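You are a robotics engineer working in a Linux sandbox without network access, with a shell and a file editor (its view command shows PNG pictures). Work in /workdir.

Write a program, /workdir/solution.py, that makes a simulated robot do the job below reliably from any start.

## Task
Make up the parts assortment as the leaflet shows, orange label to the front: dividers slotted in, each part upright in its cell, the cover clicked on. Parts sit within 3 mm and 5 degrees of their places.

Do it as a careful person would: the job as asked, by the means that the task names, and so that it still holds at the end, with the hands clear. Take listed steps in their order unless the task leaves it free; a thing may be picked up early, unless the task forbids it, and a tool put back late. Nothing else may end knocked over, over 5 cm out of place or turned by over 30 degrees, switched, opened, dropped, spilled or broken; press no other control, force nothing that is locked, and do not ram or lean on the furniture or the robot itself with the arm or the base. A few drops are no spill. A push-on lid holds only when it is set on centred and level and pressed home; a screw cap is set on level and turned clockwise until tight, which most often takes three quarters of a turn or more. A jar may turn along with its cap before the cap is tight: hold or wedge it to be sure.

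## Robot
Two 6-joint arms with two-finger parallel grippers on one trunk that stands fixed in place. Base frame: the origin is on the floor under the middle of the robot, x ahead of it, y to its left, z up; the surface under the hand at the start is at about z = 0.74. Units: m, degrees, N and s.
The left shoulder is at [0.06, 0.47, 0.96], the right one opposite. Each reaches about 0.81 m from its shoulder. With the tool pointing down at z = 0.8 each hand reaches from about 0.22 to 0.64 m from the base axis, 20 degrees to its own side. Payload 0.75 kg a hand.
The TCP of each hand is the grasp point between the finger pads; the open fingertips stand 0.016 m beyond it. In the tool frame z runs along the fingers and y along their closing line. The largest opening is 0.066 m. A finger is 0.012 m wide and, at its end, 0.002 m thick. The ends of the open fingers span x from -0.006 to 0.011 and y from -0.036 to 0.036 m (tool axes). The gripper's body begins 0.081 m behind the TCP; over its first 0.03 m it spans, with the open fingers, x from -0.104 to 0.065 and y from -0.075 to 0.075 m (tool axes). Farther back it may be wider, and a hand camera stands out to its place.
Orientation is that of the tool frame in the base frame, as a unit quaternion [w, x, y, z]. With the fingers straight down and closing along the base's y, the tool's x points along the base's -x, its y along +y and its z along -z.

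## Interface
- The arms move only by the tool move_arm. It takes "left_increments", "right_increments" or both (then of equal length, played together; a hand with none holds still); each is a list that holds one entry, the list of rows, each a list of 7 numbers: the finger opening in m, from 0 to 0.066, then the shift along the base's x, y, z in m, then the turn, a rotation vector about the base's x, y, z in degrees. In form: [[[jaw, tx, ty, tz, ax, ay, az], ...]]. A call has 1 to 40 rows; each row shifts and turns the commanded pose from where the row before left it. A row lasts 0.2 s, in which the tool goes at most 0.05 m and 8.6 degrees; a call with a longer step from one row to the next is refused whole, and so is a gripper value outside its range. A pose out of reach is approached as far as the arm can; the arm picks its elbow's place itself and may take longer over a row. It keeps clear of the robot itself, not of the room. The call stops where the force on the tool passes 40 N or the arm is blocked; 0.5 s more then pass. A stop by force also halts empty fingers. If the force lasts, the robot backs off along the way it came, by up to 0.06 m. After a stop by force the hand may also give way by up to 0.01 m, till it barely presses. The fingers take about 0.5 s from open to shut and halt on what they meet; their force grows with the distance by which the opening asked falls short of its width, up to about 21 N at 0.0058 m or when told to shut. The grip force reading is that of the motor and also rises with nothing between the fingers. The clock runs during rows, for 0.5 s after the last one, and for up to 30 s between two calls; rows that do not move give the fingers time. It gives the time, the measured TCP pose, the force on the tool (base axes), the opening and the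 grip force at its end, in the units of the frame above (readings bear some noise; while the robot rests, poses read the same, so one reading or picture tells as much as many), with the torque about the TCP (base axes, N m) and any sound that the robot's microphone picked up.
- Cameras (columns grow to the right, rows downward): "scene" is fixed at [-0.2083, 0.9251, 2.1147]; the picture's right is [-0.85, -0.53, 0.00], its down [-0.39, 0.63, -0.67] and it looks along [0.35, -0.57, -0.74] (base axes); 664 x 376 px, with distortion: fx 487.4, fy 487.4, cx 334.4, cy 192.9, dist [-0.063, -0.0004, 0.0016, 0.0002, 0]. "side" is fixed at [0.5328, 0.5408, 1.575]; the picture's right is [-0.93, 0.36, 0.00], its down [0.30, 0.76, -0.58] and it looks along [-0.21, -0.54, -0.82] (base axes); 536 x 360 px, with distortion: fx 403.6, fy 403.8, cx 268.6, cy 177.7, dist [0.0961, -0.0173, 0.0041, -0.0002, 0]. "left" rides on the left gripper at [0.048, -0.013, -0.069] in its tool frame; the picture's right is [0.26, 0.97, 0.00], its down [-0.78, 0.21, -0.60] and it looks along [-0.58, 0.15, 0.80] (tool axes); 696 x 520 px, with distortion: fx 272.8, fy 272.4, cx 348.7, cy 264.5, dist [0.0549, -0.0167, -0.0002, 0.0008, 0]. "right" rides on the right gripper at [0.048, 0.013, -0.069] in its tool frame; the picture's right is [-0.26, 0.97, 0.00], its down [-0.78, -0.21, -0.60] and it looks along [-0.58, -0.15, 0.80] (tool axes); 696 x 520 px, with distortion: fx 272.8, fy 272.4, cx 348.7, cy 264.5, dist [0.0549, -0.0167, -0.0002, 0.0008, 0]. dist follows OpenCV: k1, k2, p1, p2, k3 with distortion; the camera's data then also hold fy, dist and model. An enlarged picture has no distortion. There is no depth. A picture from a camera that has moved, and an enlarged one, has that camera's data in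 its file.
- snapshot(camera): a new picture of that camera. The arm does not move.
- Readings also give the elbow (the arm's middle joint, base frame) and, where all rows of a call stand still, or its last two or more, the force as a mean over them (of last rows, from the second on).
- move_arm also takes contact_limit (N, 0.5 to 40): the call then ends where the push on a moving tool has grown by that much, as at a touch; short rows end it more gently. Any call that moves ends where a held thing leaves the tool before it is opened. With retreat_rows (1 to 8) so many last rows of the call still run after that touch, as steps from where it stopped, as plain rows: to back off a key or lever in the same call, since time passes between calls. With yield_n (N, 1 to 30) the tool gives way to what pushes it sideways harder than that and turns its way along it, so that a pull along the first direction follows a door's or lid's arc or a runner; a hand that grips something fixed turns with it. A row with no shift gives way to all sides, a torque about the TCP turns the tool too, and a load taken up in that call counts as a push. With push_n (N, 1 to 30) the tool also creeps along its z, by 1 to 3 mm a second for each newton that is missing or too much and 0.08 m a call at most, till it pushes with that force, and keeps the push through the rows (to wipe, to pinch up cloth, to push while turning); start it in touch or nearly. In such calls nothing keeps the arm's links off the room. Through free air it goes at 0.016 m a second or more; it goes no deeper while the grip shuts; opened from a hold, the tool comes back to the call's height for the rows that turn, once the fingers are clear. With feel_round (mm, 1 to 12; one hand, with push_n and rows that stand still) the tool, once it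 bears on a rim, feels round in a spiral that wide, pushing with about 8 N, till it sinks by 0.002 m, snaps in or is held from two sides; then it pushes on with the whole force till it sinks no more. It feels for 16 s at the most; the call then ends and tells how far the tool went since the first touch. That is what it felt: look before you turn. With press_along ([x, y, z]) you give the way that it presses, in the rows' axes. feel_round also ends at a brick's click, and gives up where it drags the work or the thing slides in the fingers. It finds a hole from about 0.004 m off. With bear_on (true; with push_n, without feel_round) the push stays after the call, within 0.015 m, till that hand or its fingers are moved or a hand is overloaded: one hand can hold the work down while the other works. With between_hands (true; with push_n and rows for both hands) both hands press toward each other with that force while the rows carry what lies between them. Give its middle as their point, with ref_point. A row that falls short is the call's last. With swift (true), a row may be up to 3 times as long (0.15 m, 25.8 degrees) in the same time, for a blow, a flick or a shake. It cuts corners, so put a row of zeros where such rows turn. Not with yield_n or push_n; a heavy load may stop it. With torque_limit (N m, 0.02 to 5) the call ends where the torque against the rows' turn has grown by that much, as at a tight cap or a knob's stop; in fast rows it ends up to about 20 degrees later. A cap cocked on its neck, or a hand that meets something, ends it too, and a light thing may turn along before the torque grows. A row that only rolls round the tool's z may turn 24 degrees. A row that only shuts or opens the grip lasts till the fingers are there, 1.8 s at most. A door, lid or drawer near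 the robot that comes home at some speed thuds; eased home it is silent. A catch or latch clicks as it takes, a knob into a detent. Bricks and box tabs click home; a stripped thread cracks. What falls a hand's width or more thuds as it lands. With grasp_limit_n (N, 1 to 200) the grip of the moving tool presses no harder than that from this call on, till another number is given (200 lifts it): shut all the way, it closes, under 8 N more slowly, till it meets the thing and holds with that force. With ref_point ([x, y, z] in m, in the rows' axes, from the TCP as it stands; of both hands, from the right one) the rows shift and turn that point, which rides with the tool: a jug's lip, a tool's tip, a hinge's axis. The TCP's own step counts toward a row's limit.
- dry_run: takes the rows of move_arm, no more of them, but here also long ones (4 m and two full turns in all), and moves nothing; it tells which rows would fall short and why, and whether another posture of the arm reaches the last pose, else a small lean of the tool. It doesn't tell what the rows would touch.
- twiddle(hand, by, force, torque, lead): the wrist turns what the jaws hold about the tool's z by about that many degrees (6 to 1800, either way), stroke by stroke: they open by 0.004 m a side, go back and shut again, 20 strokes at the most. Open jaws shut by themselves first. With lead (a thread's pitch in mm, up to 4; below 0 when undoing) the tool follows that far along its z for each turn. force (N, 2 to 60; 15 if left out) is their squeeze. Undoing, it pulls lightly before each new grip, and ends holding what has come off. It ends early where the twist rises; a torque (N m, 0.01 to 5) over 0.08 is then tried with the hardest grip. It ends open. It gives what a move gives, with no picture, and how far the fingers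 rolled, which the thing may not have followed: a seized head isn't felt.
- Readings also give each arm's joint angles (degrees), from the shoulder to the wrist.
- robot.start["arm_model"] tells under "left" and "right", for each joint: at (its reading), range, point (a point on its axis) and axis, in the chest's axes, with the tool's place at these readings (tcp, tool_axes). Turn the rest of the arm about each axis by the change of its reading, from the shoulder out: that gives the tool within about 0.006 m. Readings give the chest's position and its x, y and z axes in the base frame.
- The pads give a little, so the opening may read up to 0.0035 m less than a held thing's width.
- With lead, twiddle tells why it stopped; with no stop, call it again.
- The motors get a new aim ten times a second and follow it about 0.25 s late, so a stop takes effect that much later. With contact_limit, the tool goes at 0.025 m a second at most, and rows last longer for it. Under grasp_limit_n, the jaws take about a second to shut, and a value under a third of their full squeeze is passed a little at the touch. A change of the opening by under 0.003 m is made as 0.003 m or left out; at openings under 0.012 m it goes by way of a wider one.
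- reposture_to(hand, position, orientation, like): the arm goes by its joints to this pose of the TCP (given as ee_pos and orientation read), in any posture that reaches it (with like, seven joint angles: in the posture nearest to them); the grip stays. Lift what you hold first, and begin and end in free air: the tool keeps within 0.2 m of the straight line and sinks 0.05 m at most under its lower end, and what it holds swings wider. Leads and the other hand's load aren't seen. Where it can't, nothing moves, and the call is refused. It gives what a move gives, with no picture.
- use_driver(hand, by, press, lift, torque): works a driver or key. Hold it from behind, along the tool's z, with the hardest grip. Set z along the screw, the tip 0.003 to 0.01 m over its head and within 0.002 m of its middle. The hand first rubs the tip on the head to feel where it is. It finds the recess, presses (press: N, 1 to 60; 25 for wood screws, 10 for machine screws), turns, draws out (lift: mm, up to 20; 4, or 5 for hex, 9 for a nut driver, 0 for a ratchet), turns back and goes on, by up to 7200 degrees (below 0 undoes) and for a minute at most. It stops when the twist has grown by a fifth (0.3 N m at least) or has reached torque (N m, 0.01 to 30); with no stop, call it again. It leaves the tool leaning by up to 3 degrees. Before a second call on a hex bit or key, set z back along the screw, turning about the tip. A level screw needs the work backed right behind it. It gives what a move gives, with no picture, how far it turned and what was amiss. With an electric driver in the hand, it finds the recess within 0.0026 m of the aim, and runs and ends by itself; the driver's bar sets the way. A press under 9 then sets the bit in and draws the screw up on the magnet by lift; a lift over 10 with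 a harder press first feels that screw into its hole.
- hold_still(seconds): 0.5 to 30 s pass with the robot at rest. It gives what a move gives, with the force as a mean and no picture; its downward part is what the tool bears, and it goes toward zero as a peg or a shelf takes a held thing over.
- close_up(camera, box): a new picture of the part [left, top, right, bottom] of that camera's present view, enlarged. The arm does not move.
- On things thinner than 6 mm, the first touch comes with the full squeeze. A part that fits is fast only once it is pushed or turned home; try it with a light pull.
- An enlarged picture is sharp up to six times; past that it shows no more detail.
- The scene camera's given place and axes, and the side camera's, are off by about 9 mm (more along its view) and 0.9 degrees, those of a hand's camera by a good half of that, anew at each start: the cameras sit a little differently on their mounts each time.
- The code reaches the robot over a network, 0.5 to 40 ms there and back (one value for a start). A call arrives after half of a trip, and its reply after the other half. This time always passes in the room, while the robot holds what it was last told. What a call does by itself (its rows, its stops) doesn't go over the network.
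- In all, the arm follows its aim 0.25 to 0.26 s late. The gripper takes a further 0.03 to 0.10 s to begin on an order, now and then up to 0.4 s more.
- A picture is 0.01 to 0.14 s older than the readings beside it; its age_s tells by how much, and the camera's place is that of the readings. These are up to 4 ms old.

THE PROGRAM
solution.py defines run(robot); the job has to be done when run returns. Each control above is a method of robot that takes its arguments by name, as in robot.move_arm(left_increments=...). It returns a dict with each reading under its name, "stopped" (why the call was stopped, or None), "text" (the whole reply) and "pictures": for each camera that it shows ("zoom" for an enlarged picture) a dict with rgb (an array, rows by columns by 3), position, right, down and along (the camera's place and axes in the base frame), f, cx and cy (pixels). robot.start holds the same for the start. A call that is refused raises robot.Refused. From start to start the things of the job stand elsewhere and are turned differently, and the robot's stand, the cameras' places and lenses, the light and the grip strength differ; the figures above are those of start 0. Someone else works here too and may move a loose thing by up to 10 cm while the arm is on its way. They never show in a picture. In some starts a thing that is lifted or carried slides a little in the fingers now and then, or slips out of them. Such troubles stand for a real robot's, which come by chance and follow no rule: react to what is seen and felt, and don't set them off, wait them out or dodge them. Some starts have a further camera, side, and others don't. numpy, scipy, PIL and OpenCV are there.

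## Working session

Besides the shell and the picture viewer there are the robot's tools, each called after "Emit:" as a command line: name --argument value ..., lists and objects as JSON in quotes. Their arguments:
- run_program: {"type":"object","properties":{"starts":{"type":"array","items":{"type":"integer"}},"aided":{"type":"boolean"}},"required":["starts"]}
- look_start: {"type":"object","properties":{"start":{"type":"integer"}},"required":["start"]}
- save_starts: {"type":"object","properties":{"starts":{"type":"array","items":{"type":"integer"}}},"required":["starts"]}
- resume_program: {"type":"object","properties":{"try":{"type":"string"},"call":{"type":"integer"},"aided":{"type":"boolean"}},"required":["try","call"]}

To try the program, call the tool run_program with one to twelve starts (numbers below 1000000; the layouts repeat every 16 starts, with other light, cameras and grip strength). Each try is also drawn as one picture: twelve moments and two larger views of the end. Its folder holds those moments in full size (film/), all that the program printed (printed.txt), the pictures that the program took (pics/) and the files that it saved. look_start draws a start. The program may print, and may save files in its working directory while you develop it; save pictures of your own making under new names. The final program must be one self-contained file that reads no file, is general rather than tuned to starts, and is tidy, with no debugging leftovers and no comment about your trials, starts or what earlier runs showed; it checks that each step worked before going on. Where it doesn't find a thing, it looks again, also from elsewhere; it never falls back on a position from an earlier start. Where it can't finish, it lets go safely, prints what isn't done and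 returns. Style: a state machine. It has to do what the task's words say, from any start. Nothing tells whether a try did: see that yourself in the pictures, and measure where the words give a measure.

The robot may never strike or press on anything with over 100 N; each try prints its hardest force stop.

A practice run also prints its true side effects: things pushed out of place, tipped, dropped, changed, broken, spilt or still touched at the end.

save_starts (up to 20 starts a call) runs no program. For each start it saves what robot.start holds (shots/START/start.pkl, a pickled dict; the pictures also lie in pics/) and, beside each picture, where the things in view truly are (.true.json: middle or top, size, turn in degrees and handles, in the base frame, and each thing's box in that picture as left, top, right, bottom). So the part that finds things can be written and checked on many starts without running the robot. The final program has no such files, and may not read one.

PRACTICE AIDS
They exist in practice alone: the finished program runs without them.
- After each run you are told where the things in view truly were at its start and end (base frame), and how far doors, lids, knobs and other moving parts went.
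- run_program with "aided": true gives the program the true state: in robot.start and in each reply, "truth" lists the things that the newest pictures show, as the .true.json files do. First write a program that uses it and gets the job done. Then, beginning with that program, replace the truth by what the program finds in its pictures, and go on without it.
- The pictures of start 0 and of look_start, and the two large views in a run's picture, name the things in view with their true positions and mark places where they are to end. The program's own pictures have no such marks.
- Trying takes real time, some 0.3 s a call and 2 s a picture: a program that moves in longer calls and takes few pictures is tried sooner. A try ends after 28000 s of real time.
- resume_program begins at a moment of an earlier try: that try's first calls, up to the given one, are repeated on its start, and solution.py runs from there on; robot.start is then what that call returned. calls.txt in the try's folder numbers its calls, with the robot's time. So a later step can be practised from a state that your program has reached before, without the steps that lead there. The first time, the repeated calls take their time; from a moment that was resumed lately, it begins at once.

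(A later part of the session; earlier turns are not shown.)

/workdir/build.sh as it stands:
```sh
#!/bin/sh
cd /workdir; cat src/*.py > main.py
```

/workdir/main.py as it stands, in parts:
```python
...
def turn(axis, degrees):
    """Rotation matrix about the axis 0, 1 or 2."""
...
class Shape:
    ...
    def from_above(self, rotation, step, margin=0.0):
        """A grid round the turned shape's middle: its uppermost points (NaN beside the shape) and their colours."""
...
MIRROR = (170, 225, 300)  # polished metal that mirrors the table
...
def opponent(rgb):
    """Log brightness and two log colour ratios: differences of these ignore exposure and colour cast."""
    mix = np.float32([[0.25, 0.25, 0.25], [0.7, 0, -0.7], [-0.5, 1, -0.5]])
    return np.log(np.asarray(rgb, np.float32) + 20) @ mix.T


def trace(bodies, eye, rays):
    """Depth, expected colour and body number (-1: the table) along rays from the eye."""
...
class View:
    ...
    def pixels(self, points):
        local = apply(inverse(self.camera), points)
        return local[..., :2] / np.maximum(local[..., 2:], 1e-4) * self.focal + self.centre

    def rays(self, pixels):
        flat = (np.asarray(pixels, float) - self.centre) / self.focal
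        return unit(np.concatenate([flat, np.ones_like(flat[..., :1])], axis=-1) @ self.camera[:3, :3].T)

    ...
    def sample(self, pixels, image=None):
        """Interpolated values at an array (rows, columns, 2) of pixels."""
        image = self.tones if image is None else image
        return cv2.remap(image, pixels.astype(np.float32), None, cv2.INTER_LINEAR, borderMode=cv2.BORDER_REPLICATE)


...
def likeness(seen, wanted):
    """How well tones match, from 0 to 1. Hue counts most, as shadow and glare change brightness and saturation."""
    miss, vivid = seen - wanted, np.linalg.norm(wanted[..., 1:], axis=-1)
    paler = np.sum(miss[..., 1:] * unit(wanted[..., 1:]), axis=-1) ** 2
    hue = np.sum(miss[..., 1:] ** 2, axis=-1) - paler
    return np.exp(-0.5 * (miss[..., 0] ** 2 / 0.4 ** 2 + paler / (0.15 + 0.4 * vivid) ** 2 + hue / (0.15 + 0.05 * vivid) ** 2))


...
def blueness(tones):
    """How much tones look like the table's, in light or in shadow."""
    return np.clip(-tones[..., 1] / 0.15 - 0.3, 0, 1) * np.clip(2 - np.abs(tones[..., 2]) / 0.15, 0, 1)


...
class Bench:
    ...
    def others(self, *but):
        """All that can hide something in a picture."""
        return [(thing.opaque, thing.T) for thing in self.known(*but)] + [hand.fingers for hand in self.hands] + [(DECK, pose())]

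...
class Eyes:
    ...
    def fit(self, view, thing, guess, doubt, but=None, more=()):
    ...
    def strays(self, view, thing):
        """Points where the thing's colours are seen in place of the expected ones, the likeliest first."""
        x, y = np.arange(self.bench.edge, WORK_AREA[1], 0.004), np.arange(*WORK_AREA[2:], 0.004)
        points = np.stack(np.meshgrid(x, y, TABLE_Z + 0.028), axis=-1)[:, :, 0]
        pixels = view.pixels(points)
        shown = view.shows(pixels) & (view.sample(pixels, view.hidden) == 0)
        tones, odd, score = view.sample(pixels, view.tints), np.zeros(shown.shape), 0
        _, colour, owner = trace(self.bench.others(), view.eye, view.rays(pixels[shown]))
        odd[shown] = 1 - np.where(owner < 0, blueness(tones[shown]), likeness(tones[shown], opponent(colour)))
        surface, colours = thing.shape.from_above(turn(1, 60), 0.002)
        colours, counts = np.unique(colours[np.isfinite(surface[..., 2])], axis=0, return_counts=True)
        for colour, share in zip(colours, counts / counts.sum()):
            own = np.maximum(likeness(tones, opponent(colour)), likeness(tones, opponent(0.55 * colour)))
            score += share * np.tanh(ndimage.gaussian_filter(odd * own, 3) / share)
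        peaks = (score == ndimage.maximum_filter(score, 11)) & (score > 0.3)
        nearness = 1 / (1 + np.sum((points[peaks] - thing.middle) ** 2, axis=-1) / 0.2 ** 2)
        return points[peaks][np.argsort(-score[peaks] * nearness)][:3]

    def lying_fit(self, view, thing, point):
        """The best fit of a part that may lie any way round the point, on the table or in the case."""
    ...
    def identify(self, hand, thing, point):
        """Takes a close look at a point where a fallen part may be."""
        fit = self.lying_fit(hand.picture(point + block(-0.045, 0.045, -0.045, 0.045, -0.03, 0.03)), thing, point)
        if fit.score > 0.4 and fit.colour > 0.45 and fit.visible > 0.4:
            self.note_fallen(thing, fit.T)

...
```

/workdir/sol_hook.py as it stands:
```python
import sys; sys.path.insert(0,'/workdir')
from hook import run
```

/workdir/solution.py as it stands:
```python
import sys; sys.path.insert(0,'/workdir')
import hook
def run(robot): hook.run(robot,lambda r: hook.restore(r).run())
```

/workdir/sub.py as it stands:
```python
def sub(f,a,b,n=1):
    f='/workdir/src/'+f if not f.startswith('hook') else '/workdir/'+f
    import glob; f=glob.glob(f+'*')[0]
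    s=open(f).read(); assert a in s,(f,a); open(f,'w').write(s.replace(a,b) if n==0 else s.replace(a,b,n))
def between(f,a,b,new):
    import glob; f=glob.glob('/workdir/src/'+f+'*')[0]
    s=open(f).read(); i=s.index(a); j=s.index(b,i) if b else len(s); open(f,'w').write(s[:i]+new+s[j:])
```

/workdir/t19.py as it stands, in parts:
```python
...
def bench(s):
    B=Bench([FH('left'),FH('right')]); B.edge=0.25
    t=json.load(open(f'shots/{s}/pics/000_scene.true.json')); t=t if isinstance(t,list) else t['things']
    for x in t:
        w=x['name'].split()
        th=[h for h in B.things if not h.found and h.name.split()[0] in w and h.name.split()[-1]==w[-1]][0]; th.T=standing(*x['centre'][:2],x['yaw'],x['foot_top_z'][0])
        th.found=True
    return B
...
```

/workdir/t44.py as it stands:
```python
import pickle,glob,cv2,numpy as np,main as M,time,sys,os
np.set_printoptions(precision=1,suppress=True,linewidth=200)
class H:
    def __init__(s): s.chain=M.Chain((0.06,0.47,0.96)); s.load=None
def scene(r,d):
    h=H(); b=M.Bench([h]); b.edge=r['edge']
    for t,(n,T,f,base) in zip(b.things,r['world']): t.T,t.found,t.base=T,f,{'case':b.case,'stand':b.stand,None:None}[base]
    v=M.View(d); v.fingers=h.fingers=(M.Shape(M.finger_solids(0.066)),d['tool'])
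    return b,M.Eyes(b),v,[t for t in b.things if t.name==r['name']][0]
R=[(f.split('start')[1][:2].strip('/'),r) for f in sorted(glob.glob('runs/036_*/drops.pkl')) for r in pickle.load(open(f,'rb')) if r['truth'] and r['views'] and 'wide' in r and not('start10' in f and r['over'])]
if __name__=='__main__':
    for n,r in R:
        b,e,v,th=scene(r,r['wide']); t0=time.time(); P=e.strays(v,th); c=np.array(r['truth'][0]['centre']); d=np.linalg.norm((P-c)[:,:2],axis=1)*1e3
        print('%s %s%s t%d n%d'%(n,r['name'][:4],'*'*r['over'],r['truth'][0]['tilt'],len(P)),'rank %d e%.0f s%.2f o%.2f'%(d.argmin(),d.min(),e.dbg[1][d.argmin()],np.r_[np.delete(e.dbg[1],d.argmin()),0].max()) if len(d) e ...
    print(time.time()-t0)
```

```bash
cd /workdir && cat > rec.sh <<'EOF'
grep -E "LYING|PICK|!!|search|lost|BAD|END|Error|File" runs/$1/log.txt | sed -E 's/ -> \(([-0-9.]+ [-0-9.]+) [-0-9.]+ y[-0-9.]+ / -> (\1 /; s/ d \[.*//; s/the commanded.*//; s/\(the readings.*//; s/\.[0-9]([ )])/\1/g' | cut -c1-${2:-130}
EOF
grep "^DROP" runs/036_start9/log.txt | sed -E "s/.*DROP ([a-z]+).*'centre': (\[[^]]*\]).*'tilt': ([0-9]+).*/\1 \2 \3/"; sh rec.sh 039_start9
```

```text
copper [0.401, 0.436, 0.758] 0
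gold [0.316, -0.003, 0.781] 0
green [0.392, 0.319, 0.757] 87
black [0.398, 0.24, 0.757] 0
cream [0.286, -0.055, 0.762] 137
silver [0.491, 0.459, 0.758] 90
pink [0.479, 0.361, 0.757] 90
 search 543 t452
   LYING 547 silver capacitor [500. 448. 768.] e0.40 c0.65 v1.00 (519 435 17 y-165 t89) 49s
   LYING 549 silver capacitor [408. 428. 768.] e0.96 c0.14 v1.00 (411 430 30 y-6 t179) 40s
   LYING 551 silver capacitor [508. 576. 768.] e0.32 c0.55 v1.00 (524 601 16 y-110 t92) 36s
   LYING 553 pink capacitor [488. 348. 768.] e0.82 c0.61 v1.00 (481 368 19 y-68 t88) 5s
   LYING 555 copper choke [420. 552. 768.] e0.27 c0.40 v1.00 (435 540 19 y90 t82) 12s
   LYING 557 copper choke [460. 552. 768.] e0.25 c0.42 v1.00 (467 540 17 y90 t82) 11s
   LYING 559 copper choke [412. 428. 768.] e0.94 c0.69 v1.00 (409 429 1 y0 t0) 3s
   LYING 561 green lamp [812. 408. 768.] e0.36 c0.13 v1.00 (845 412 23 y-174 t144) 11s
   LYING 563 gold heat sink [424. 548. 768.] e0.54 c0.34 v1.00 (418 527 17 y170 t76) 63s
   LYING 565 gold heat sink [816. 372. 768.] e0.55 c0.36 v1.00 (846 370 38 y-171 t137) 66s
   LYING 567 gold heat sink [412. 428. 768.] e0.39 c0.18 v0.94 (396 441 44 y35 t153) 63s
   LYING 569 cream rheostat [408. 428. 768.] e0.85 c0.08 v0.17 (419 443 -17 y-119 t32) 7s
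   LYING 571 cream rheostat [504. 452. 768.] e0.40 c0.64 v1.00 (514 463 17 y-130 t110) 7s
   LYING 575 silver capacitor [480. 460. 768.] e0.47 c0.62 v0.94 (520 435 17 y-147 t89) 36s
   LYING 577 green lamp [396. 316. 768.] e0.61 c0.64 v1.00 (381 325 15 y-36 t89) 10s
   LYING 579 gold heat sink [324.   8. 768.] e0.92 c0.64 v1.00 (319 -4 22 y62 t0) 27s
   LYING 581 black knob [388. 320. 768.] e0.50 c0.50 v1.00 (370 331 15 y-32 t80) 10s
PICK 581 t1046 silver capacitor left pitch 41 cost 7 (520 435 17 y-147 t89) -> (368 200 t0)
 search 596 t1078
   LYING 600 silver capacitor [372. 196. 768.] e0.92 c0.82 v1.00 (369 198 -0 y132 t0) 6s
PICK 600 t1092 pink capacitor left pitch 32 cost 1 (481 368 19 y-68 t88) -> (508 340 t0)
 search 617 t1109
   LYING 621 pink capacitor [508. 336. 768.] e0.98 c0.61 v1.00 (506 335 45 y95 t179) 41s
PICK 621 t1162 pink capacitor left pitch 54 cost 13 (506 335 45 y95 t179) -> (457 221 t90)
   fit 623 measure pink capacitor e0.06 c0.03 v1.00 n239 BAD (509 337 57 y-57 t177)
 search 623 t1173
   LYING 627 pink capacitor [532. 268. 768.] e0.98 c0.69 v1.00 (528 281 18 y40 t90) 6s
PICK 627 t1184 pink capacitor left pitch 6 cost 2 (528 281 18 y40 t90) -> (457 221 t90)
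 search 643 t1199
   LYING 647 pink capacitor [468. 240. 768.] e0.87 c0.67 v1.00 (460 220 17 y66 t89) 5s
PICK 647 t1208 pink capacitor left pitch 34 cost 2 (460 220 17 y66 t89) -> (468 240 t0)
 search 662 t1225
   LYING 666 pink capacitor [464. 244. 768.] e0.94 c0.72 v1.00 (468 242 0 y136 t0) 6s
PICK 666 t1236 green lamp left pitch 40 cost 3 (381 325 15 y-36 t89) -> (548 320 t0)
 search 682 t1253
   LYING 686 green lamp [548. 324. 768.] e0.91 c0.60 v1.00 (548 322 1 y1 t0) 4s
PICK 686 t1261 gold heat sink left pitch 0 cost 0 (319 -4 22 y62 t0) -> (468 360 t0)
PICK 702 t1284 cream rheostat left pitch 2 cost 2 (514 463 17 y-130 t110) -> (528 437 t90)
   fit 704 measure cream rheostat e0.01 c0.07 v1.00 n173 BAD (513 462 17 y-130 t110)
 search 704 t1287
   LYING 708 cream rheostat [444. 576. 768.] e0.27 c0.73 v1.00 (460 591 20 y-91 t96) 9s
   LYING 710 cream rheostat [728. 576. 768.] e0.21 c0.86 v1.00 (735 559 19 y88 t83) 9s
   LYING 712 cream rheostat [404. 428. 768.] e0.58 c0.07 v0.78 (399 424 33 y8 t133) 9s
   LYING 716 cream rheostat [408. 576. 768.] e0.32 c0.52 v1.00 (443 565 35 y-175 t125) 9s
   LYING 718 cream rheostat [480. 360. 768.] e0.46 c0.04 v0.66 (449 356 11 y1 t80) 11s
   LYING 720 cream rheostat [280. 576. 768.] e0.37 c0.67 v1.00 (270 593 17 y-94 t100) 9s
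   LYING 724 cream rheostat [592. 576. 768.] e0.22 c0.69 v1.00 (597 562 19 y89 t85) 9s
   LYING 726 cream rheostat [692. 576. 768.] e0.32 c0.46 v1.00 (690 579 21 y-70 t90) 10s
   LYING 728 cream rheostat [724. 116. 768.] e0.51 c0.61 v1.00 (740 131 40 y-104 t98) 11s
 search 728 t1420
   LYING 732 cream rheostat [720. 124. 768.] e0.47 c0.61 v1.00 (740 130 39 y-114 t99) 11s
 search 732 t1437
   LYING 736 cream rheostat [720. 120. 768.] e0.52 c0.61 v1.00 (742 130 38 y-98 t98) 11s
 search 736 t1454
   LYING 740 cream rheostat [716. 120. 768.] e0.52 c0.61 v1.00 (741 130 39 y-104 t98) 11s
END 741 calls 2665 fits 1476s real 672s cpu the cream rheostat could not be brought to its place
VERDICT FAIL 16 case [0.34, 0.003, 0.752] -89 long:0 long:0 short:0 short:0 BAD silver:146.6/41/-4/t0 red:1 yellow:1 BAD green:338
```

```bash
cd /workdir && cat > /tmp/e5.py <<'EOF'
from sub import *
sub('70','''        peaks = (score == ndimage.maximum_filter(score, 11)) & (score > 0.3)
''','''        around = (625 * ndimage.uniform_filter(odd, 25, mode="nearest") - 289 * ndimage.uniform_filter(odd, 17, mode="nearest")) / 336
        score *= np.clip(1.4 - 1.8 * around, 0, 1)
        peaks = (score == ndimage.maximum_filter(score, 11)) & (score > 0.25)
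        self.dbg = points[peaks], score[peaks]
''')
sub('70','''        if fit.score > 0.4 and fit.colour > 0.45 and fit.visible > 0.4:
''','''        mirrors = (thing.shape.colours == MIRROR).all(axis=1).any()  # such parts show few edges
        if fit.score > (0.38 if mirrors else 0.56) and fit.colour > 0.43 and fit.visible > 0.4:
''')
EOF
python3 /tmp/e5.py && sh build.sh && python3 - <<'EOF'
from t44 import *
for n,r in R:
    b,e,v,th=scene(r,r['wide']); P=e.strays(v,th); c=np.array(r['truth'][0]['centre']); d=np.linalg.norm((P-c)[:,:2],axis=1)*1e3
    Q,s=e.dbg; k=np.linalg.norm((Q-c)[:,:2],axis=1).argmin() if len(Q) else 0
    print('%s%s n%d'%(r['name'][:4],'*'*r['over'],len(Q)),'r%d e%.0f s%.2f'%(d.argmin(),d.min(),s[k]) if len(d) else '',end=' | ')
EOF
```

```text
copp n14 r0 e4 s0.78 | silv n18 r0 e5 s0.57 | gold n5 r0 e2 s0.76 | blac n1 r0 e9 s0.55 | crea n8 r0 e8 s0.62 | red  n6 r0 e2 s0.82 | copp n14 r0 e1 s0.74 | gold* n10 r0 e21 s0.39 | gree n2 r0 e6 s0.61 | blac n6 r0 e7 s0.34 | silv n8 r0 e4 s0.57 | pink n5 r0 e6 s0.57 | copp n15 r0 e6 s0.78 | gree* n6 r1 e20 s0.36 | silv n4 r0 e6 s0.50 | pink* n7 r2 e86 s0.34 | blac n2 r0 e9 s0.60 | crea n11 r0 e4 s0.64 | yell* n12 r0 e10 s0.52 | red  n4 r0 e8 s0.82 | copp n10 r0 e10 s0.80 | gree* n13 r1 e18 s0.35 | silv n10 r0 e9 s0.58 | gold n6 r0 e8 s0.78 | pink* n10 r0 e20 s0.40 | blac n2 r0 e2 s0.58 | crea n7 r0 e12 s0.65 | yell* n14 r0 e23 s0.57 | red  n4 r0 e7 s0.80 | copp n5 r0 e2 s0.80 | gree* n12 r1 e16 s0.37 | silv n5 r0 e3 s0.55 | gold n1 r0 e4 s0.75 | pink* n17 r1 e21 s0.37 | blac n3 r0 e9 s0.35 | crea n10 r0 e5 s0.65 | yell* n12 r0 e25 s0.37 | red  n2 r0 e3 s0.81 | copp n12 r0 e11 s0.79 | gold* n10 r0 e92 s0.44 | gree n5 r0 e5 s0.58 | blac n4 r1 e2 s0.37 | crea* n18 r0 e15 s0.57 | silv n5 r0 e14 s0.54 |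 pink n6 r0 e10 s0.56 | 
```

```bash
cd /workdir && cat > /tmp/e6.py <<'EOF'
from sub import *
between('70','        tones, odd, score = view.sample(pixels, view.tints)','    def lying_fit(','''        tones, odd, bare, score = view.sample(pixels, view.tints), np.zeros(shown.shape), np.zeros(shown.shape), 0
        _, colour, owner = trace(self.bench.others(), view.eye, view.rays(pixels[shown]))
        odd[shown], bare[shown] = 1 - np.where(owner < 0, blueness(tones[shown]), likeness(tones[shown], opponent(colour))), owner < 0
        surface, colours = thing.shape.from_above(turn(1, 60), 0.002)
        colours, counts = np.unique(colours[np.isfinite(surface[..., 2])], axis=0, return_counts=True)
        for colour, share in zip(colours, counts / counts.sum()):
            own = np.maximum(likeness(tones, opponent(colour)), likeness(tones, opponent(0.55 * colour)))
            score += share * np.tanh(ndimage.gaussian_filter(odd * own, 3) / share)
        ring = np.pad(np.zeros((17, 17)), 4, constant_values=1)
        score *= np.clip(1.4 - 1.8 * cv2.filter2D(odd * bare, -1, ring / ring.sum()), 0, 1)
        peaks = (score == ndimage.maximum_filter(score, 11)) & (score > 0.3)
        nearness = 1 / (1 + np.sum((points[peaks] - thing.middle) ** 2, axis=-1) / 0.2 ** 2)
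        self.dbg = points[peaks], score[peaks]
        return points[peaks][np.argsort(-score[peaks] * nearness)][:3]

''')
EOF
python3 /tmp/e6.py && sh build.sh && python3 - <<'EOF'
from t44 import *
for n,r in R:
    b,e,v,th=scene(r,r['wide']); P=e.strays(v,th); c=np.array(r['truth'][0]['centre']); d=np.linalg.norm((P-c)[:,:2],axis=1)*1e3
    Q,s=e.dbg; k=np.linalg.norm((Q-c)[:,:2],axis=1).argmin() if len(Q) else 0
    if r['over'] or not len(d) or d.argmin() or s[k]<0.5: print('%s%s n%d'%(r['name'][:4],'*'*r['over'],len(Q)),'r%d e%.0f s%.2f'%(d.argmin(),d.min(),s[k]) if len(d) else '',end=' | ')
EOF
python3 -c "
from sub import *
sub('70','        self.dbg = points[peaks], score[peaks]\n','')"; sh build.sh; grep -c dbg main.py; cp sol_hook.py solution.py
```

```text
gold* n4 r0 e37 s0.46 | blac n5 r0 e7 s0.34 | gree* n7 r2 e20 s0.46 | silv n2 r0 e6 s0.50 | pink* n8 r2 e80 s0.34 | yell* n11 r0 e17 s0.55 | gree* n10 r1 e21 s0.48 | pink* n10 r0 e23 s0.53 | yell* n13 r0 e21 s0.62 | gree* n13 r1 e18 s0.41 | pink* n12 r0 e23 s0.51 | blac n1 r0 e9 s0.35 | yell* n16 r0 e25 s0.51 | gold* n7 r0 e83 s0.48 | blac n3 r1 e2 s0.37 | crea* n16 r0 e7 s0.70 | 0
```

Emit:
run_program --starts '[52,53,54,55,56,57,58,59,60,61,62,63]'

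```text
start 52: the program ran to its end; ended at 880 s after 616 calls; force stops 0; side effects: none; picture: runs/040_start52/film.png
truly, at the start (base frame, m): grey assortment case middle [0.561, -0.028, 0.752], turned -95.0 degrees; long white divider middle [0.329, -0.282, 0.754], turned -105.0 degrees; long white divider middle [0.36, -0.291, 0.754], turned -105.0 degrees; short orange divider middle [0.392, -0.3, 0.754], turned -105.0 degrees; short orange divider middle [0.424, -0.309, 0.754], turned -105.0 degrees; silver capacitor middle [0.341, 0.046, 0.763], turned 165.0 degrees; red wire spool middle [0.423, -0.055, 0.758], turned -176.0 degrees; yellow transformer middle [0.455, 0.188, 0.759], turned 171.0 degrees; green pilot lamp middle [0.376, 0.381, 0.761], turned 96.0 degrees; copper choke middle [0.304, -0.145, 0.758], turned 133.0 degrees; pink capacitor middle [0.517, 0.128, 0.761], turned -72.0 degrees; gold heat sink middle [0.378, 0.272, 0.757], turned -98.0 degrees; cream rheostat middle [0.492, 0.297, 0.763], turned 97.0 degrees; fluted black knob middle [0.374, 0.135, 0.757], turned -171.0 degrees; clear cover middle [0.546, -0.336, 0.775], turned -90.0 degrees; divider stand middle [0.376, -0.295, 0.745], turned -105.0 degrees
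truly, at the end (base frame, m): grey assortment case middle [0.342, -0.005, 0.752], turned -91.0 degrees; long white divider middle [0.368, -0.006, 0.754], turned -91.0 degrees; long white divider middle [0.317, -0.005, 0.754], turned -91.0 degrees; short orange divider middle [0.342, -0.033, 0.754], turned 179.0 degrees; short orange divider middle [0.342, 0.022, 0.754], turned 179.0 degrees; silver capacitor middle [0.393, 0.049, 0.767], turned 89.0 degrees; red wire spool middle [0.393, -0.006, 0.762], turned -93.0 degrees; yellow transformer middle [0.393, -0.061, 0.763], turned 89.0 degrees; green pilot lamp middle [0.342, 0.049, 0.765], turned 66.0 degrees; copper choke middle [0.342, -0.006, 0.762], turned 116.0 degrees; pink capacitor middle [0.342, -0.06, 0.765], turned -92.0 degrees; gold heat sink middle [0.292, 0.051, 0.761], turned -91.0 degrees; cream rheostat middle [0.292, -0.004, 0.767], turned -13.0 degrees; fluted black knob middle [0.29, -0.061, 0.761], turned -171.0 degrees; clear cover middle [0.342, -0.005, 0.788], turned -91.0 degrees; divider stand middle [0.378, -0.295, 0.745], turned -107.0 degrees
The assortment is made up.

start 53: the program ran to its end; ended at 855 s after 566 calls; force stops 0; side effects: none; picture: runs/040_start53/film.png
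truly, at the start (base frame, m): grey assortment case middle [0.508, 0.024, 0.752], turned -95.0 degrees; long white divider middle [0.284, -0.168, 0.754], turned -97.0 degrees; long white divider middle [0.317, -0.172, 0.754], turned -97.0 degrees; short orange divider middle [0.349, -0.176, 0.754], turned -97.0 degrees; short orange divider middle [0.382, -0.181, 0.754], turned -97.0 degrees; silver capacitor middle [0.319, 0.053, 0.763], turned -175.0 degrees; red wire spool middle [0.295, 0.284, 0.758], turned -126.0 degrees; yellow transformer middle [0.334, 0.166, 0.759], turned 21.0 degrees; green pilot lamp middle [0.388, 0.428, 0.761], turned 176.0 degrees; copper choke middle [0.327, 0.366, 0.758], turned 58.0 degrees; pink capacitor middle [0.375, 0.071, 0.761], turned 74.0 degrees; gold heat sink middle [0.61, 0.379, 0.757], turned 67.0 degrees; cream rheostat middle [0.716, 0.27, 0.763], turned 128.0 degrees; fluted black knob middle [0.624, 0.168, 0.757], turned 150.0 degrees; clear cover middle [0.552, -0.26, 0.775], turned -107.0 degrees; divider stand middle [0.333, -0.174, 0.745], turned -97.0 degrees
truly, at the end (base frame, m): grey assortment case middle [0.343, 0.024, 0.752], turned -89.0 degrees; long white divider middle [0.369, 0.025, 0.754], turned -89.0 degrees; long white divider middle [0.318, 0.024, 0.754], turned -89.0 degrees; short orange divider middle [0.344, -0.003, 0.754], turned -179.0 degrees; short orange divider middle [0.343, 0.052, 0.754], turned -179.0 degrees; silver capacitor middle [0.395, 0.08, 0.767], turned -90.0 degrees; red wire spool middle [0.394, 0.027, 0.762], turned -36.0 degrees; yellow transformer middle [0.395, -0.028, 0.763], turned -88.0 degrees; green pilot lamp middle [0.342, 0.079, 0.765], turned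 177.0 degrees; copper choke middle [0.342, 0.024, 0.762], turned 30.0 degrees; pink capacitor middle [0.345, -0.031, 0.765], turned 90.0 degrees; gold heat sink middle [0.289, 0.079, 0.761], turned 91.0 degrees; cream rheostat middle [0.292, 0.023, 0.767], turned -160.0 degrees; fluted black knob middle [0.293, -0.032, 0.761], turned 177.0 degrees; clear cover middle [0.343, 0.024, 0.788], turned -89.0 degrees; divider stand middle [0.33, -0.174, 0.745], turned -97.0 degrees
The assortment is made up.

start 54: the program ran to its end; ended at 892 s after 623 calls; force stops 0; side effects: none; picture: runs/040_start54/film.png
truly, at the start (base frame, m): grey assortment case middle [0.403, -0.131, 0.752], turned 62.0 degrees; long white divider middle [0.316, -0.371, 0.754], turned -83.0 degrees; long white divider middle [0.349, -0.367, 0.754], turned -83.0 degrees; short orange divider middle [0.381, -0.362, 0.754], turned -83.0 degrees; short orange divider middle [0.414, -0.358, 0.754], turned -83.0 degrees; silver capacitor middle [0.564, 0.004, 0.763], turned 92.0 degrees; red wire spool middle [0.592, -0.189, 0.758], turned -115.0 degrees; yellow transformer middle [0.569, -0.079, 0.759], turned -98.0 degrees; green pilot lamp middle [0.31, 0.255, 0.761], turned -24.0 degrees; copper choke middle [0.49, 0.304, 0.758], turned 120.0 degrees; pink capacitor middle [0.328, 0.184, 0.761], turned -167.0 degrees; gold heat sink middle [0.727, 0.202, 0.757], turned 114.0 degrees; cream rheostat middle [0.3, 0.033, 0.763], turned 134.0 degrees; fluted black knob middle [0.57, 0.154, 0.757], turned 97.0 degrees; clear cover middle [0.548, -0.358, 0.775], turned -92.0 degrees; divider stand middle [0.365, -0.364, 0.745], turned -83.0 degrees
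truly, at the end (base frame, m): grey assortment case middle [0.338, -0.007, 0.752], turned -90.0 degrees; long white divider middle [0.364, -0.007, 0.754], turned -90.0 degrees; long white divider middle [0.313, -0.007, 0.754], turned -90.0 degrees; short orange divider middle [0.339, -0.034, 0.754], turned 180.0 degrees; short orange divider middle [0.339, 0.02, 0.754], turned 180.0 degrees; silver capacitor middle [0.389, 0.048, 0.767], turned 90.0 degrees; red wire spool middle [0.39, -0.006, 0.762], turned -101.0 degrees; yellow transformer middle [0.389, -0.063, 0.763], turned -90.0 degrees; green pilot lamp middle [0.338, 0.048, 0.765], turned -20.0 degrees; copper choke middle [0.339, -0.007, 0.762], turned 88.0 degrees; pink capacitor middle [0.338, -0.062, 0.765], turned -90.0 degrees; gold heat sink middle [0.287, 0.048, 0.761], turned -90.0 degrees; cream rheostat middle [0.287, -0.007, 0.767], turned 51.0 degrees; fluted black knob middle [0.286, -0.061, 0.761], turned 126.0 degrees; clear cover middle [0.338, -0.007, 0.788], turned -90.0 degrees; divider stand middle [0.36, -0.365, 0.745], turned -83.0 degrees
The assortment is made up.

start 55: the program ran to its end; ended at 607 s after 424 calls; force stops 0; side effects: none; picture: runs/040_start55/film.png
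truly, at the start (base frame, m): grey assortment case middle [0.545, 0.048, 0.752], turned -90.0 degrees; long white divider middle [0.391, -0.223, 0.754], turned -86.0 degrees; long white divider middle [0.424, -0.221, 0.754], turned -86.0 degrees; short orange divider middle [0.456, -0.219, 0.754], turned -86.0 degrees; short orange divider middle [0.489, -0.217, 0.754], turned -86.0 degrees; silver capacitor middle [0.745, 0.364, 0.763], turned -167.0 degrees; red wire spool middle [0.533, 0.354, 0.758], turned 142.0 degrees; yellow transformer middle [0.568, 0.195, 0.759], turned 143.0 degrees; green pilot lamp middle [0.505, 0.287, 0.761], turned 154.0 degrees; copper choke middle [0.393, -0.084, 0.758], turned -32.0 degrees; pink capacitor middle [0.348, 0.077, 0.761], turned -39.0 degrees; gold heat sink middle [0.399, 0.364, 0.757], turned 89.0 degrees; cream rheostat middle [0.386, 0.236, 0.763], turned 43.0 degrees; fluted black knob middle [0.648, 0.393, 0.757], turned -162.0 degrees; clear cover middle [0.64, -0.248, 0.775], turned -156.0 degrees; divider stand middle [0.44, -0.22, 0.745], turned -86.0 degrees
truly, at the end (base frame, m): grey assortment case middle [0.391, -0.001, 0.752], turned -89.0 degrees; long white divider middle [0.417, -0.001, 0.754], turned -89.0 degrees; long white divider middle [0.365, -0.002, 0.754], turned -89.0 degrees; short orange divider middle [0.391, -0.029, 0.754], turned -179.0 degrees; short orange divider middle [0.391, 0.026, 0.754], turned -179.0 degrees; silver capacitor middle [0.479, 0.177, 0.763], turned 119.0 degrees; red wire spool middle [0.442, -0.002, 0.762], turned 127.0 degrees; yellow transformer middle [0.443, -0.056, 0.763], turned 91.0 degrees; green pilot lamp middle [0.505, 0.287, 0.761],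 turned 154.0 degrees; copper choke middle [0.356, 0.16, 0.758], turned -76.0 degrees; pink capacitor middle [0.457, 0.458, 0.761], turned 59.0 degrees; gold heat sink middle [0.399, 0.364, 0.757], turned 89.0 degrees; cream rheostat middle [0.386, 0.236, 0.763], turned 43.0 degrees; fluted black knob middle [0.648, 0.393, 0.757], turned -162.0 degrees; clear cover middle [0.64, -0.248, 0.775], turned -156.0 degrees; divider stand middle [0.435, -0.221, 0.745], turned -86.0 degrees
Stopped because the silver capacitor could not be brought to its place.
Not done: silver capacitor, pink capacitor, copper choke, green lamp, gold heat sink, cream rheostat, black knob, cover

start 56: the program ran to its end; ended at 949 s after 654 calls; force stops 0; side effects: none; picture: runs/040_start56/film.png
truly, at the start (base frame, m): grey assortment case middle [0.408, 0.044, 0.752], turned -164.0 degrees; long white divider middle [0.311, -0.247, 0.754], turned -60.0 degrees; long white divider middle [0.339, -0.23, 0.754], turned -60.0 degrees; short orange divider middle [0.368, -0.214, 0.754], turned -60.0 degrees; short orange divider middle [0.397, -0.198, 0.754], turned -60.0 degrees; silver capacitor middle [0.522, 0.373, 0.763], turned -165.0 degrees; red wire spool middle [0.562, 0.084, 0.758], turned -51.0 degrees; yellow transformer middle [0.46, 0.393, 0.759], turned 101.0 degrees; green pilot lamp middle [0.328, 0.466, 0.761], turned 52.0 degrees; copper choke middle [0.601, 0.156, 0.758], turned 102.0 degrees; pink capacitor middle [0.567, 0.238, 0.761], turned 104.0 degrees; gold heat sink middle [0.398, 0.299, 0.757], turned -146.0 degrees; cream rheostat middle [0.605, 0.344, 0.763], turned 144.0 degrees; fluted black knob middle [0.571, -0.012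, 0.757], turned 88.0 degrees; clear cover middle [0.542, -0.229, 0.775], turned -84.0 degrees; divider stand middle [0.354, -0.222, 0.745], turned -60.0 degrees
truly, at the end (base frame, m): grey assortment case middle [0.342, 0.003, 0.752], turned -91.0 degrees; long white divider middle [0.368, 0.002, 0.754], turned -91.0 degrees; long white divider middle [0.317, 0.003, 0.754], turned -91.0 degrees; short orange divider middle [0.342, -0.025, 0.754], turned 179.0 degrees; short orange divider middle [0.343, 0.031, 0.754], turned 179.0 degrees; silver capacitor middle [0.394, 0.056, 0.767], turned -91.0 degrees; red wire spool middle [0.392, 0.001, 0.762], turned -68.0 degrees; yellow transformer middle [0.392, -0.054, 0.763], turned 88.0 degrees; green pilot lamp middle [0.343, 0.058, 0.765], turned 7.0 degrees; copper choke middle [0.341, 0.003, 0.762], turned 102.0 degrees; pink capacitor middle [0.34, -0.051, 0.765], turned 90.0 degrees; gold heat sink middle [0.292, 0.06, 0.761], turned -91.0 degrees; cream rheostat middle [0.292, 0.005, 0.767], turned 25.0 degrees; fluted black knob middle [0.29, -0.051, 0.761], turned -162.0 degrees; clear cover middle [0.342, 0.003, 0.788], turned -91.0 degrees; divider stand middle [0.347, -0.226, 0.745], turned -61.0 degrees
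The assortment is made up.

start 57: the program ran to its end; ended at 878 s after 619 calls; force stops 0; side effects: none; picture: runs/040_start57/film.png
truly, at the start (base frame, m): grey assortment case middle [0.536, -0.085, 0.752], turned 104.0 degrees; long white divider middle [0.324, -0.349, 0.754], turned -63.0 degrees; long white divider middle [0.353, -0.334, 0.754], turned -63.0 degrees; short orange divider middle [0.382, -0.319, 0.754], turned -63.0 degrees; short orange divider middle [0.412, -0.304, 0.754], turned -63.0 degrees; silver capacitor middle [0.398, 0.136, 0.763], turned -128.0 degrees; red wire spool middle [0.33, 0.163, 0.758], turned -117.0 degrees; yellow transformer middle [0.541, 0.393, 0.759], turned 138.0 degrees; green pilot lamp middle [0.59, 0.237, 0.761], turned -65.0 degrees; copper choke middle [0.594, 0.168, 0.758], turned 55.0 degrees; pink capacitor middle [0.54, 0.07, 0.761], turned 9.0 degrees; gold heat sink middle [0.305, 0.093, 0.757], turned 100.0 degrees; cream rheostat middle [0.468, 0.348, 0.763], turned -23.0 degrees; fluted black knob middle [0.423, 0.227, 0.757], turned 36.0 degrees; clear cover middle [0.562, -0.33, 0.775], turned -89.0 degrees; divider stand middle [0.368, -0.326, 0.745], turned -63.0 degrees
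truly, at the end (base frame, m): grey assortment case middle [0.338, 0.005, 0.752], turned -89.0 degrees; long white divider middle [0.364, 0.006, 0.754], turned -89.0 degrees; long white divider middle [0.313, 0.005, 0.754], turned 91.0 degrees; short orange divider middle [0.339, -0.022, 0.754], turned -179.0 degrees; short orange divider middle [0.338, 0.033, 0.754], turned -179.0 degrees; silver capacitor middle [0.389, 0.061, 0.767], turned -89.0 degrees; red wire spool middle [0.387, 0.004, 0.762], turned -124.0 degrees; yellow transformer middle [0.39, -0.049, 0.763], turned 91.0 degrees; green pilot lamp middle [0.337, 0.06, 0.765], turned -65.0 degrees; copper choke middle [0.338, 0.005, 0.762], turned 56.0 degrees; pink capacitor middle [0.339, -0.05, 0.765], turned -89.0 degrees; gold heat sink middle [0.286, 0.059, 0.761], turned -89.0 degrees; cream rheostat middle [0.286, 0.006, 0.767], turned -60.0 degrees; fluted black knob middle [0.287, -0.05, 0.761], turned 23.0 degrees; clear cover middle [0.338, 0.005, 0.788], turned -89.0 degrees; divider stand middle [0.368, -0.326, 0.745], turned -63.0 degrees
The assortment is made up.

start 58: the program ran to its end; ended at 808 s after 559 calls; force stops 0; side effects: none; picture: runs/040_start58/film.png
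truly, at the start (base frame, m): grey assortment case middle [0.45, -0.103, 0.752], turned -86.0 degrees; long white divider middle [0.32, -0.349, 0.754], turned -73.0 degrees; long white divider middle [0.352, -0.339, 0.754], turned -73.0 degrees; short orange divider middle [0.383, -0.329, 0.754], turned -73.0 degrees; short orange divider middle [0.415, -0.32, 0.754], turned -73.0 degrees; silver capacitor middle [0.486, 0.128, 0.763], turned -64.0 degrees; red wire spool middle [0.311, 0.24, 0.758], turned 133.0 degrees; yellow transformer middle [0.567, 0.036, 0.759], turned -22.0 degrees; green pilot lamp middle [0.444, 0.037, 0.761], turned -52.0 degrees; copper choke middle [0.392, 0.374, 0.758], turned 10.0 degrees; pink capacitor middle [0.418, 0.157, 0.761], turned -98.0 degrees; gold heat sink middle [0.316, 0.02, 0.757], turned -146.0 degrees; cream rheostat middle [0.491, 0.237, 0.763], turned 61.0 degrees; fluted black knob middle [0.621, 0.246, 0.757], turned 24.0 degrees; clear cover middle [0.538, -0.313, 0.775], turned -89.0 degrees; divider stand middle [0.368, -0.334, 0.745], turned -73.0 degrees
truly, at the end (base frame, m): grey assortment case middle [0.337, -0.011, 0.752], turned -90.0 degrees; long white divider middle [0.363, -0.011, 0.754], turned -91.0 degrees; long white divider middle [0.312, -0.01, 0.754], turned -90.0 degrees; short orange divider middle [0.337, -0.039, 0.754], turned 180.0 degrees; short orange divider middle [0.337, 0.016, 0.754], turned 180.0 degrees; silver capacitor middle [0.389, 0.044, 0.767], turned -90.0 degrees; red wire spool middle [0.388, -0.01, 0.762], turned 87.0 degrees; yellow transformer middle [0.386, -0.066, 0.763], turned 89.0 degrees; green pilot lamp middle [0.338, 0.045, 0.765], turned -143.0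 degrees; copper choke middle [0.337, -0.011, 0.762], turned -20.0 degrees; pink capacitor middle [0.337, -0.066, 0.765], turned -91.0 degrees; gold heat sink middle [0.286, 0.045, 0.761], turned -91.0 degrees; cream rheostat middle [0.286, -0.01, 0.767], turned 58.0 degrees; fluted black knob middle [0.285, -0.065, 0.761], turned 26.0 degrees; clear cover middle [0.337, -0.011, 0.788], turned -91.0 degrees; divider stand middle [0.361, -0.336, 0.745], turned -73.0 degrees
The assortment is made up.

start 59: the program ran to its end; ended at 885 s after 607 calls; force stops 0; side effects: none; picture: runs/040_start59/film.png
truly, at the start (base frame, m): grey assortment case middle [0.475, 0.03, 0.752], turned -90.0 degrees; long white divider middle [0.333, -0.237, 0.754], turned -61.0 degrees; long white divider middle [0.362, -0.221, 0.754], turned -61.0 degrees; short orange divider middle [0.391, -0.206, 0.754], turned -61.0 degrees; short orange divider middle [0.42, -0.19, 0.754], turned -61.0 degrees; silver capacitor middle [0.341, 0.21, 0.763], turned -71.0 degrees; red wire spool middle [0.44, 0.316, 0.758], turned -60.0 degrees; yellow transformer middle [0.384, 0.488, 0.759], turned -16.0 degrees; green pilot lamp middle [0.614, 0.305, 0.761], turned -47.0 degrees; copper choke middle [0.479, 0.197, 0.758], turned -99.0 degrees; pink capacitor middle [0.326, 0.004, 0.761], turned 74.0 degrees; gold heat sink middle [0.455, 0.4, 0.757], turned 19.0 degrees; cream rheostat middle [0.616, 0.141, 0.763], turned 43.0 degrees; fluted black knob middle [0.612, -0.013, 0.757], turned 83.0 degrees; clear cover middle [0.588, -0.25, 0.775], turned -75.0 degrees; divider stand middle [0.376, -0.214, 0.745], turned -61.0 degrees
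truly, at the end (base frame, m): grey assortment case middle [0.337, -0.001, 0.752], turned -88.0 degrees; long white divider middle [0.363, 0.0, 0.754], turned -88.0 degrees; long white divider middle [0.312, -0.001, 0.754], turned -88.0 degrees; short orange divider middle [0.338, -0.028, 0.754], turned -178.0 degrees; short orange divider middle [0.336, 0.026, 0.754], turned -178.0 degrees; silver capacitor middle [0.386, 0.055, 0.767], turned -89.0 degrees; red wire spool middle [0.387, 0.001, 0.762], turned -72.0 degrees; yellow transformer middle [0.389, -0.054, 0.763], turned -89.0 degrees; green pilot lamp middle [0.336, 0.055, 0.765], turned -63.0 degrees; copper choke middle [0.337, 0.0, 0.762], turned -98.0 degrees; pink capacitor middle [0.338, -0.055, 0.765], turned 91.0 degrees; gold heat sink middle [0.284, 0.052, 0.761], turned 92.0 degrees; cream rheostat middle [0.286, -0.001, 0.767], turned -19.0 degrees; fluted black knob middle [0.344, 0.184, 0.757], turned 101.0 degrees; clear cover middle [0.588, -0.25, 0.775], turned -75.0 degrees; divider stand middle [0.372, -0.216, 0.745], turned -61.0 degrees
Stopped because the black knob could not be brought to its place.
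Not done: black knob, cover

start 60: the program ran to its end; ended at 783 s after 542 calls; force stops 0; side effects: none; picture: runs/040_start60/film.png
truly, at the start (base frame, m): grey assortment case middle [0.5, -0.097, 0.752], turned -169.0 degrees; long white divider middle [0.297, -0.305, 0.754], turned -102.0 degrees; long white divider middle [0.329, -0.312, 0.754], turned -102.0 degrees; short orange divider middle [0.362, -0.319, 0.754], turned -102.0 degrees; short orange divider middle [0.394, -0.326, 0.754], turned -102.0 degrees; silver capacitor middle [0.433, 0.092, 0.763], turned -116.0 degrees; red wire spool middle [0.55, 0.05, 0.758], turned -56.0 degrees; yellow transformer middle [0.337, 0.018, 0.759], turned -128.0 degrees; green pilot lamp middle [0.425, 0.159, 0.761], turned 154.0 degrees; copper choke middle [0.301, 0.329, 0.758], turned -123.0 degrees; pink capacitor middle [0.505, 0.152, 0.761], turned -124.0 degrees; gold heat sink middle [0.612, 0.221, 0.757], turned -96.0 degrees; cream rheostat middle [0.656, 0.325, 0.763], turned 134.0 degrees; fluted black knob middle [0.431, 0.283, 0.757], turned 55.0 degrees; clear cover middle [0.576, -0.308, 0.775], turned -88.0 degrees; divider stand middle [0.345, -0.316, 0.745], turned -102.0 degrees
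truly, at the end (base frame, m): grey assortment case middle [0.342, -0.051, 0.752], turned -91.0 degrees; long white divider middle [0.367, -0.052, 0.754], turned -92.0 degrees; long white divider middle [0.316, -0.05, 0.754], turned -92.0 degrees; short orange divider middle [0.341, -0.078, 0.754], turned 179.0 degrees; short orange divider middle [0.342, -0.024, 0.754], turned 179.0 degrees; silver capacitor middle [0.394, 0.004, 0.767], turned -91.0 degrees; red wire spool middle [0.391, -0.052, 0.762], turned -42.0 degrees; yellow transformer middle [0.391, -0.107, 0.763], turned -91.0 degrees; green pilot lamp middle [0.343, 0.003, 0.765], turned 63.0 degrees; copper choke middle [0.342, -0.051, 0.762], turned 131.0 degrees; pink capacitor middle [0.341, -0.106, 0.765], turned -92.0 degrees; gold heat sink middle [0.291, 0.005, 0.761], turned -91.0 degrees; cream rheostat middle [0.289, -0.05, 0.767], turned 93.0 degrees; fluted black knob middle [0.289, -0.104, 0.761], turned -5.0 degrees; clear cover middle [0.342, -0.051, 0.788], turned -91.0 degrees; divider stand middle [0.344, -0.316, 0.745], turned -103.0 degrees
The assortment is made up.

start 61: the program ran to its end; ended at 766 s after 525 calls; force stops 0; side effects: none; picture: runs/040_start61/film.png
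truly, at the start (base frame, m): grey assortment case middle [0.43, -0.055, 0.752], turned -136.0 degrees; long white divider middle [0.309, -0.276, 0.754], turned -102.0 degrees; long white divider middle [0.341, -0.283, 0.754], turned -102.0 degrees; short orange divider middle [0.373, -0.289, 0.754], turned -102.0 degrees; short orange divider middle [0.406, -0.296, 0.754], turned -102.0 degrees; silver capacitor middle [0.401, 0.336, 0.763], turned 60.0 degrees; red wire spool middle [0.533, 0.118, 0.758], turned 69.0 degrees; yellow transformer middle [0.614, 0.0, 0.759], turned -157.0 degrees; green pilot lamp middle [0.403, 0.201, 0.761], turned 46.0 degrees; copper choke middle [0.351, 0.265, 0.758], turned -80.0 degrees; pink capacitor middle [0.543, 0.219, 0.761], turned 164.0 degrees; gold heat sink middle [0.421, 0.108, 0.757], turned 122.0 degrees; cream rheostat middle [0.503, 0.294, 0.763], turned -52.0 degrees; fluted black knob middle [0.612, 0.125, 0.757], turned 161.0 degrees; clear cover middle [0.543, -0.35, 0.775], turned -1.0 degrees; divider stand middle [0.357, -0.286, 0.745], turned -102.0 degrees
truly, at the end (base frame, m): grey assortment case middle [0.341, -0.03, 0.752], turned -92.0 degrees; long white divider middle [0.366, -0.031, 0.754], turned -92.0 degrees; long white divider middle [0.315, -0.029, 0.754], turned -92.0 degrees; short orange divider middle [0.34, -0.057, 0.754], turned 178.0 degrees; short orange divider middle [0.341, -0.002, 0.754], turned 178.0 degrees; silver capacitor middle [0.392, 0.023, 0.767], turned 88.0 degrees; red wire spool middle [0.391, -0.03, 0.762], turned 81.0 degrees; yellow transformer middle [0.389, -0.087, 0.763], turned -93.0 degrees; green pilot lamp middle [0.343, 0.025, 0.765], turned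 88.0 degrees; copper choke middle [0.341, -0.029, 0.762], turned -22.0 degrees; pink capacitor middle [0.339, -0.084, 0.765], turned 88.0 degrees; gold heat sink middle [0.29, 0.027, 0.761], turned 88.0 degrees; cream rheostat middle [0.29, -0.028, 0.767], turned -171.0 degrees; fluted black knob middle [0.288, -0.082, 0.761], turned 96.0 degrees; clear cover middle [0.341, -0.03, 0.788], turned 88.0 degrees; divider stand middle [0.354, -0.286, 0.745], turned -102.0 degrees
The assortment is made up.

start 62: the program ran to its end; ended at 841 s after 569 calls; force stops 0; side effects: none; picture: runs/040_start62/film.png
truly, at the start (base frame, m): grey assortment case middle [0.471, 0.081, 0.752], turned 180.0 degrees; long white divider middle [0.324, -0.195, 0.754], turned -95.0 degrees; long white divider middle [0.356, -0.198, 0.754], turned -95.0 degrees; short orange divider middle [0.389, -0.201, 0.754], turned -95.0 degrees; short orange divider middle [0.422, -0.204, 0.754], turned -95.0 degrees; silver capacitor middle [0.64, 0.194, 0.763], turned -82.0 degrees; red wire spool middle [0.298, 0.261, 0.758], turned 14.0 degrees; yellow transformer middle [0.524, -0.069, 0.759], turned 20.0 degrees; green pilot lamp middle [0.62, -0.072, 0.761], turned 111.0 degrees; copper choke middle [0.392, -0.078, 0.758], turned 140.0 degrees; pink capacitor middle [0.52, 0.413, 0.761], turned -106.0 degrees; gold heat sink middle [0.404, 0.3, 0.757], turned -28.0 degrees; cream rheostat middle [0.674, 0.317, 0.763], turned 168.0 degrees; fluted black knob middle [0.536, 0.225, 0.757], turned 25.0 degrees; clear cover middle [0.575, -0.218, 0.775], turned -88.0 degrees; divider stand middle [0.373, -0.199, 0.745], turned -95.0 degrees
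truly, at the end (base frame, m): grey assortment case middle [0.359, 0.0, 0.752], turned -90.0 degrees; long white divider middle [0.385, 0.0, 0.754], turned -90.0 degrees; long white divider middle [0.334, 0.0, 0.754], turned -90.0 degrees; short orange divider middle [0.36, -0.027, 0.754], turned -179.0 degrees; short orange divider middle [0.359, 0.028, 0.754], turned -180.0 degrees; silver capacitor middle [0.41, 0.056, 0.767], turned -89.0 degrees; red wire spool middle [0.41, 0.001, 0.762], turned 77.0 degrees; yellow transformer middle [0.41, -0.053, 0.763], turned -90.0 degrees; green pilot lamp middle [0.358, 0.054, 0.765], turned 128.0 degrees; copper choke middle [0.358, 0.001, 0.762], turned 92.0 degrees; pink capacitor middle [0.359, -0.054, 0.765], turned -90.0 degrees; gold heat sink middle [0.307, 0.054, 0.761], turned -89.0 degrees; cream rheostat middle [0.307, 0.0, 0.767], turned 139.0 degrees; fluted black knob middle [0.308, -0.056, 0.761], turned 28.0 degrees; clear cover middle [0.359, 0.0, 0.788], turned -90.0 degrees; divider stand middle [0.375, -0.2, 0.745], turned -96.0 degrees
The assortment is made up.

start 63: the program ran to its end; ended at 633 s after 403 calls; force stops 0; side effects: none; picture: runs/040_start63/film.png
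truly, at the start (base frame, m): grey assortment case middle [0.448, -0.135, 0.752], turned -170.0 degrees; long white divider middle [0.332, -0.419, 0.754], turned -76.0 degrees; long white divider middle [0.364, -0.411, 0.754], turned -76.0 degrees; short orange divider middle [0.396, -0.403, 0.754], turned -76.0 degrees; short orange divider middle [0.428, -0.395, 0.754], turned -76.0 degrees; silver capacitor middle [0.513, 0.249, 0.763], turned -102.0 degrees; red wire spool middle [0.625, 0.268, 0.758], turned 103.0 degrees; yellow transformer middle [0.632, 0.034, 0.759], turned 82.0 degrees; green pilot lamp middle [0.699, 0.172, 0.761], turned -13.0 degrees; copper choke middle [0.634, -0.132, 0.758], turned 102.0 degrees; pink capacitor middle [0.586, 0.096, 0.761], turned -21.0 degrees; gold heat sink middle [0.389, 0.125, 0.757], turned 83.0 degrees; cream rheostat middle [0.528, 0.008, 0.763], turned -113.0 degrees; fluted black knob middle [0.309, 0.034, 0.757], turned 18.0 degrees; clear cover middle [0.581, -0.383, 0.775], turned -81.0 degrees; divider stand middle [0.38, -0.407, 0.745], turned -76.0 degrees
truly, at the end (base frame, m): grey assortment case middle [0.341, -0.018, 0.752], turned -90.0 degrees; long white divider middle [0.366, -0.019, 0.754], turned -90.0 degrees; long white divider middle [0.315, -0.018, 0.754], turned 90.0 degrees; short orange divider middle [0.34, -0.046, 0.754], turned 0.0 degrees; short orange divider middle [0.341, 0.01, 0.754], turned 0.0 degrees; silver capacitor middle [0.392, 0.036, 0.767], turned -90.0 degrees; red wire spool middle [0.392, -0.019, 0.762], turned 78.0 degrees; yellow transformer middle [0.391, -0.074, 0.763], turned 90.0 degrees; green pilot lamp middle [0.34, 0.037, 0.765], turned 1.0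 degrees; copper choke middle [0.341, -0.019, 0.762], turned 35.0 degrees; pink capacitor middle [0.341, -0.074, 0.765], turned -91.0 degrees; gold heat sink middle [0.289, 0.038, 0.761], turned 90.0 degrees; cream rheostat middle [0.529, 0.01, 0.763], turned -112.0 degrees; fluted black knob middle [0.302, 0.165, 0.757], turned 32.0 degrees; clear cover middle [0.581, -0.383, 0.775], turned -81.0 degrees; divider stand middle [0.38, -0.407, 0.745], turned -76.0 degrees
Stopped because the cream rheostat can't be brought to its place.
Not done: cream rheostat, black knob, cover
```

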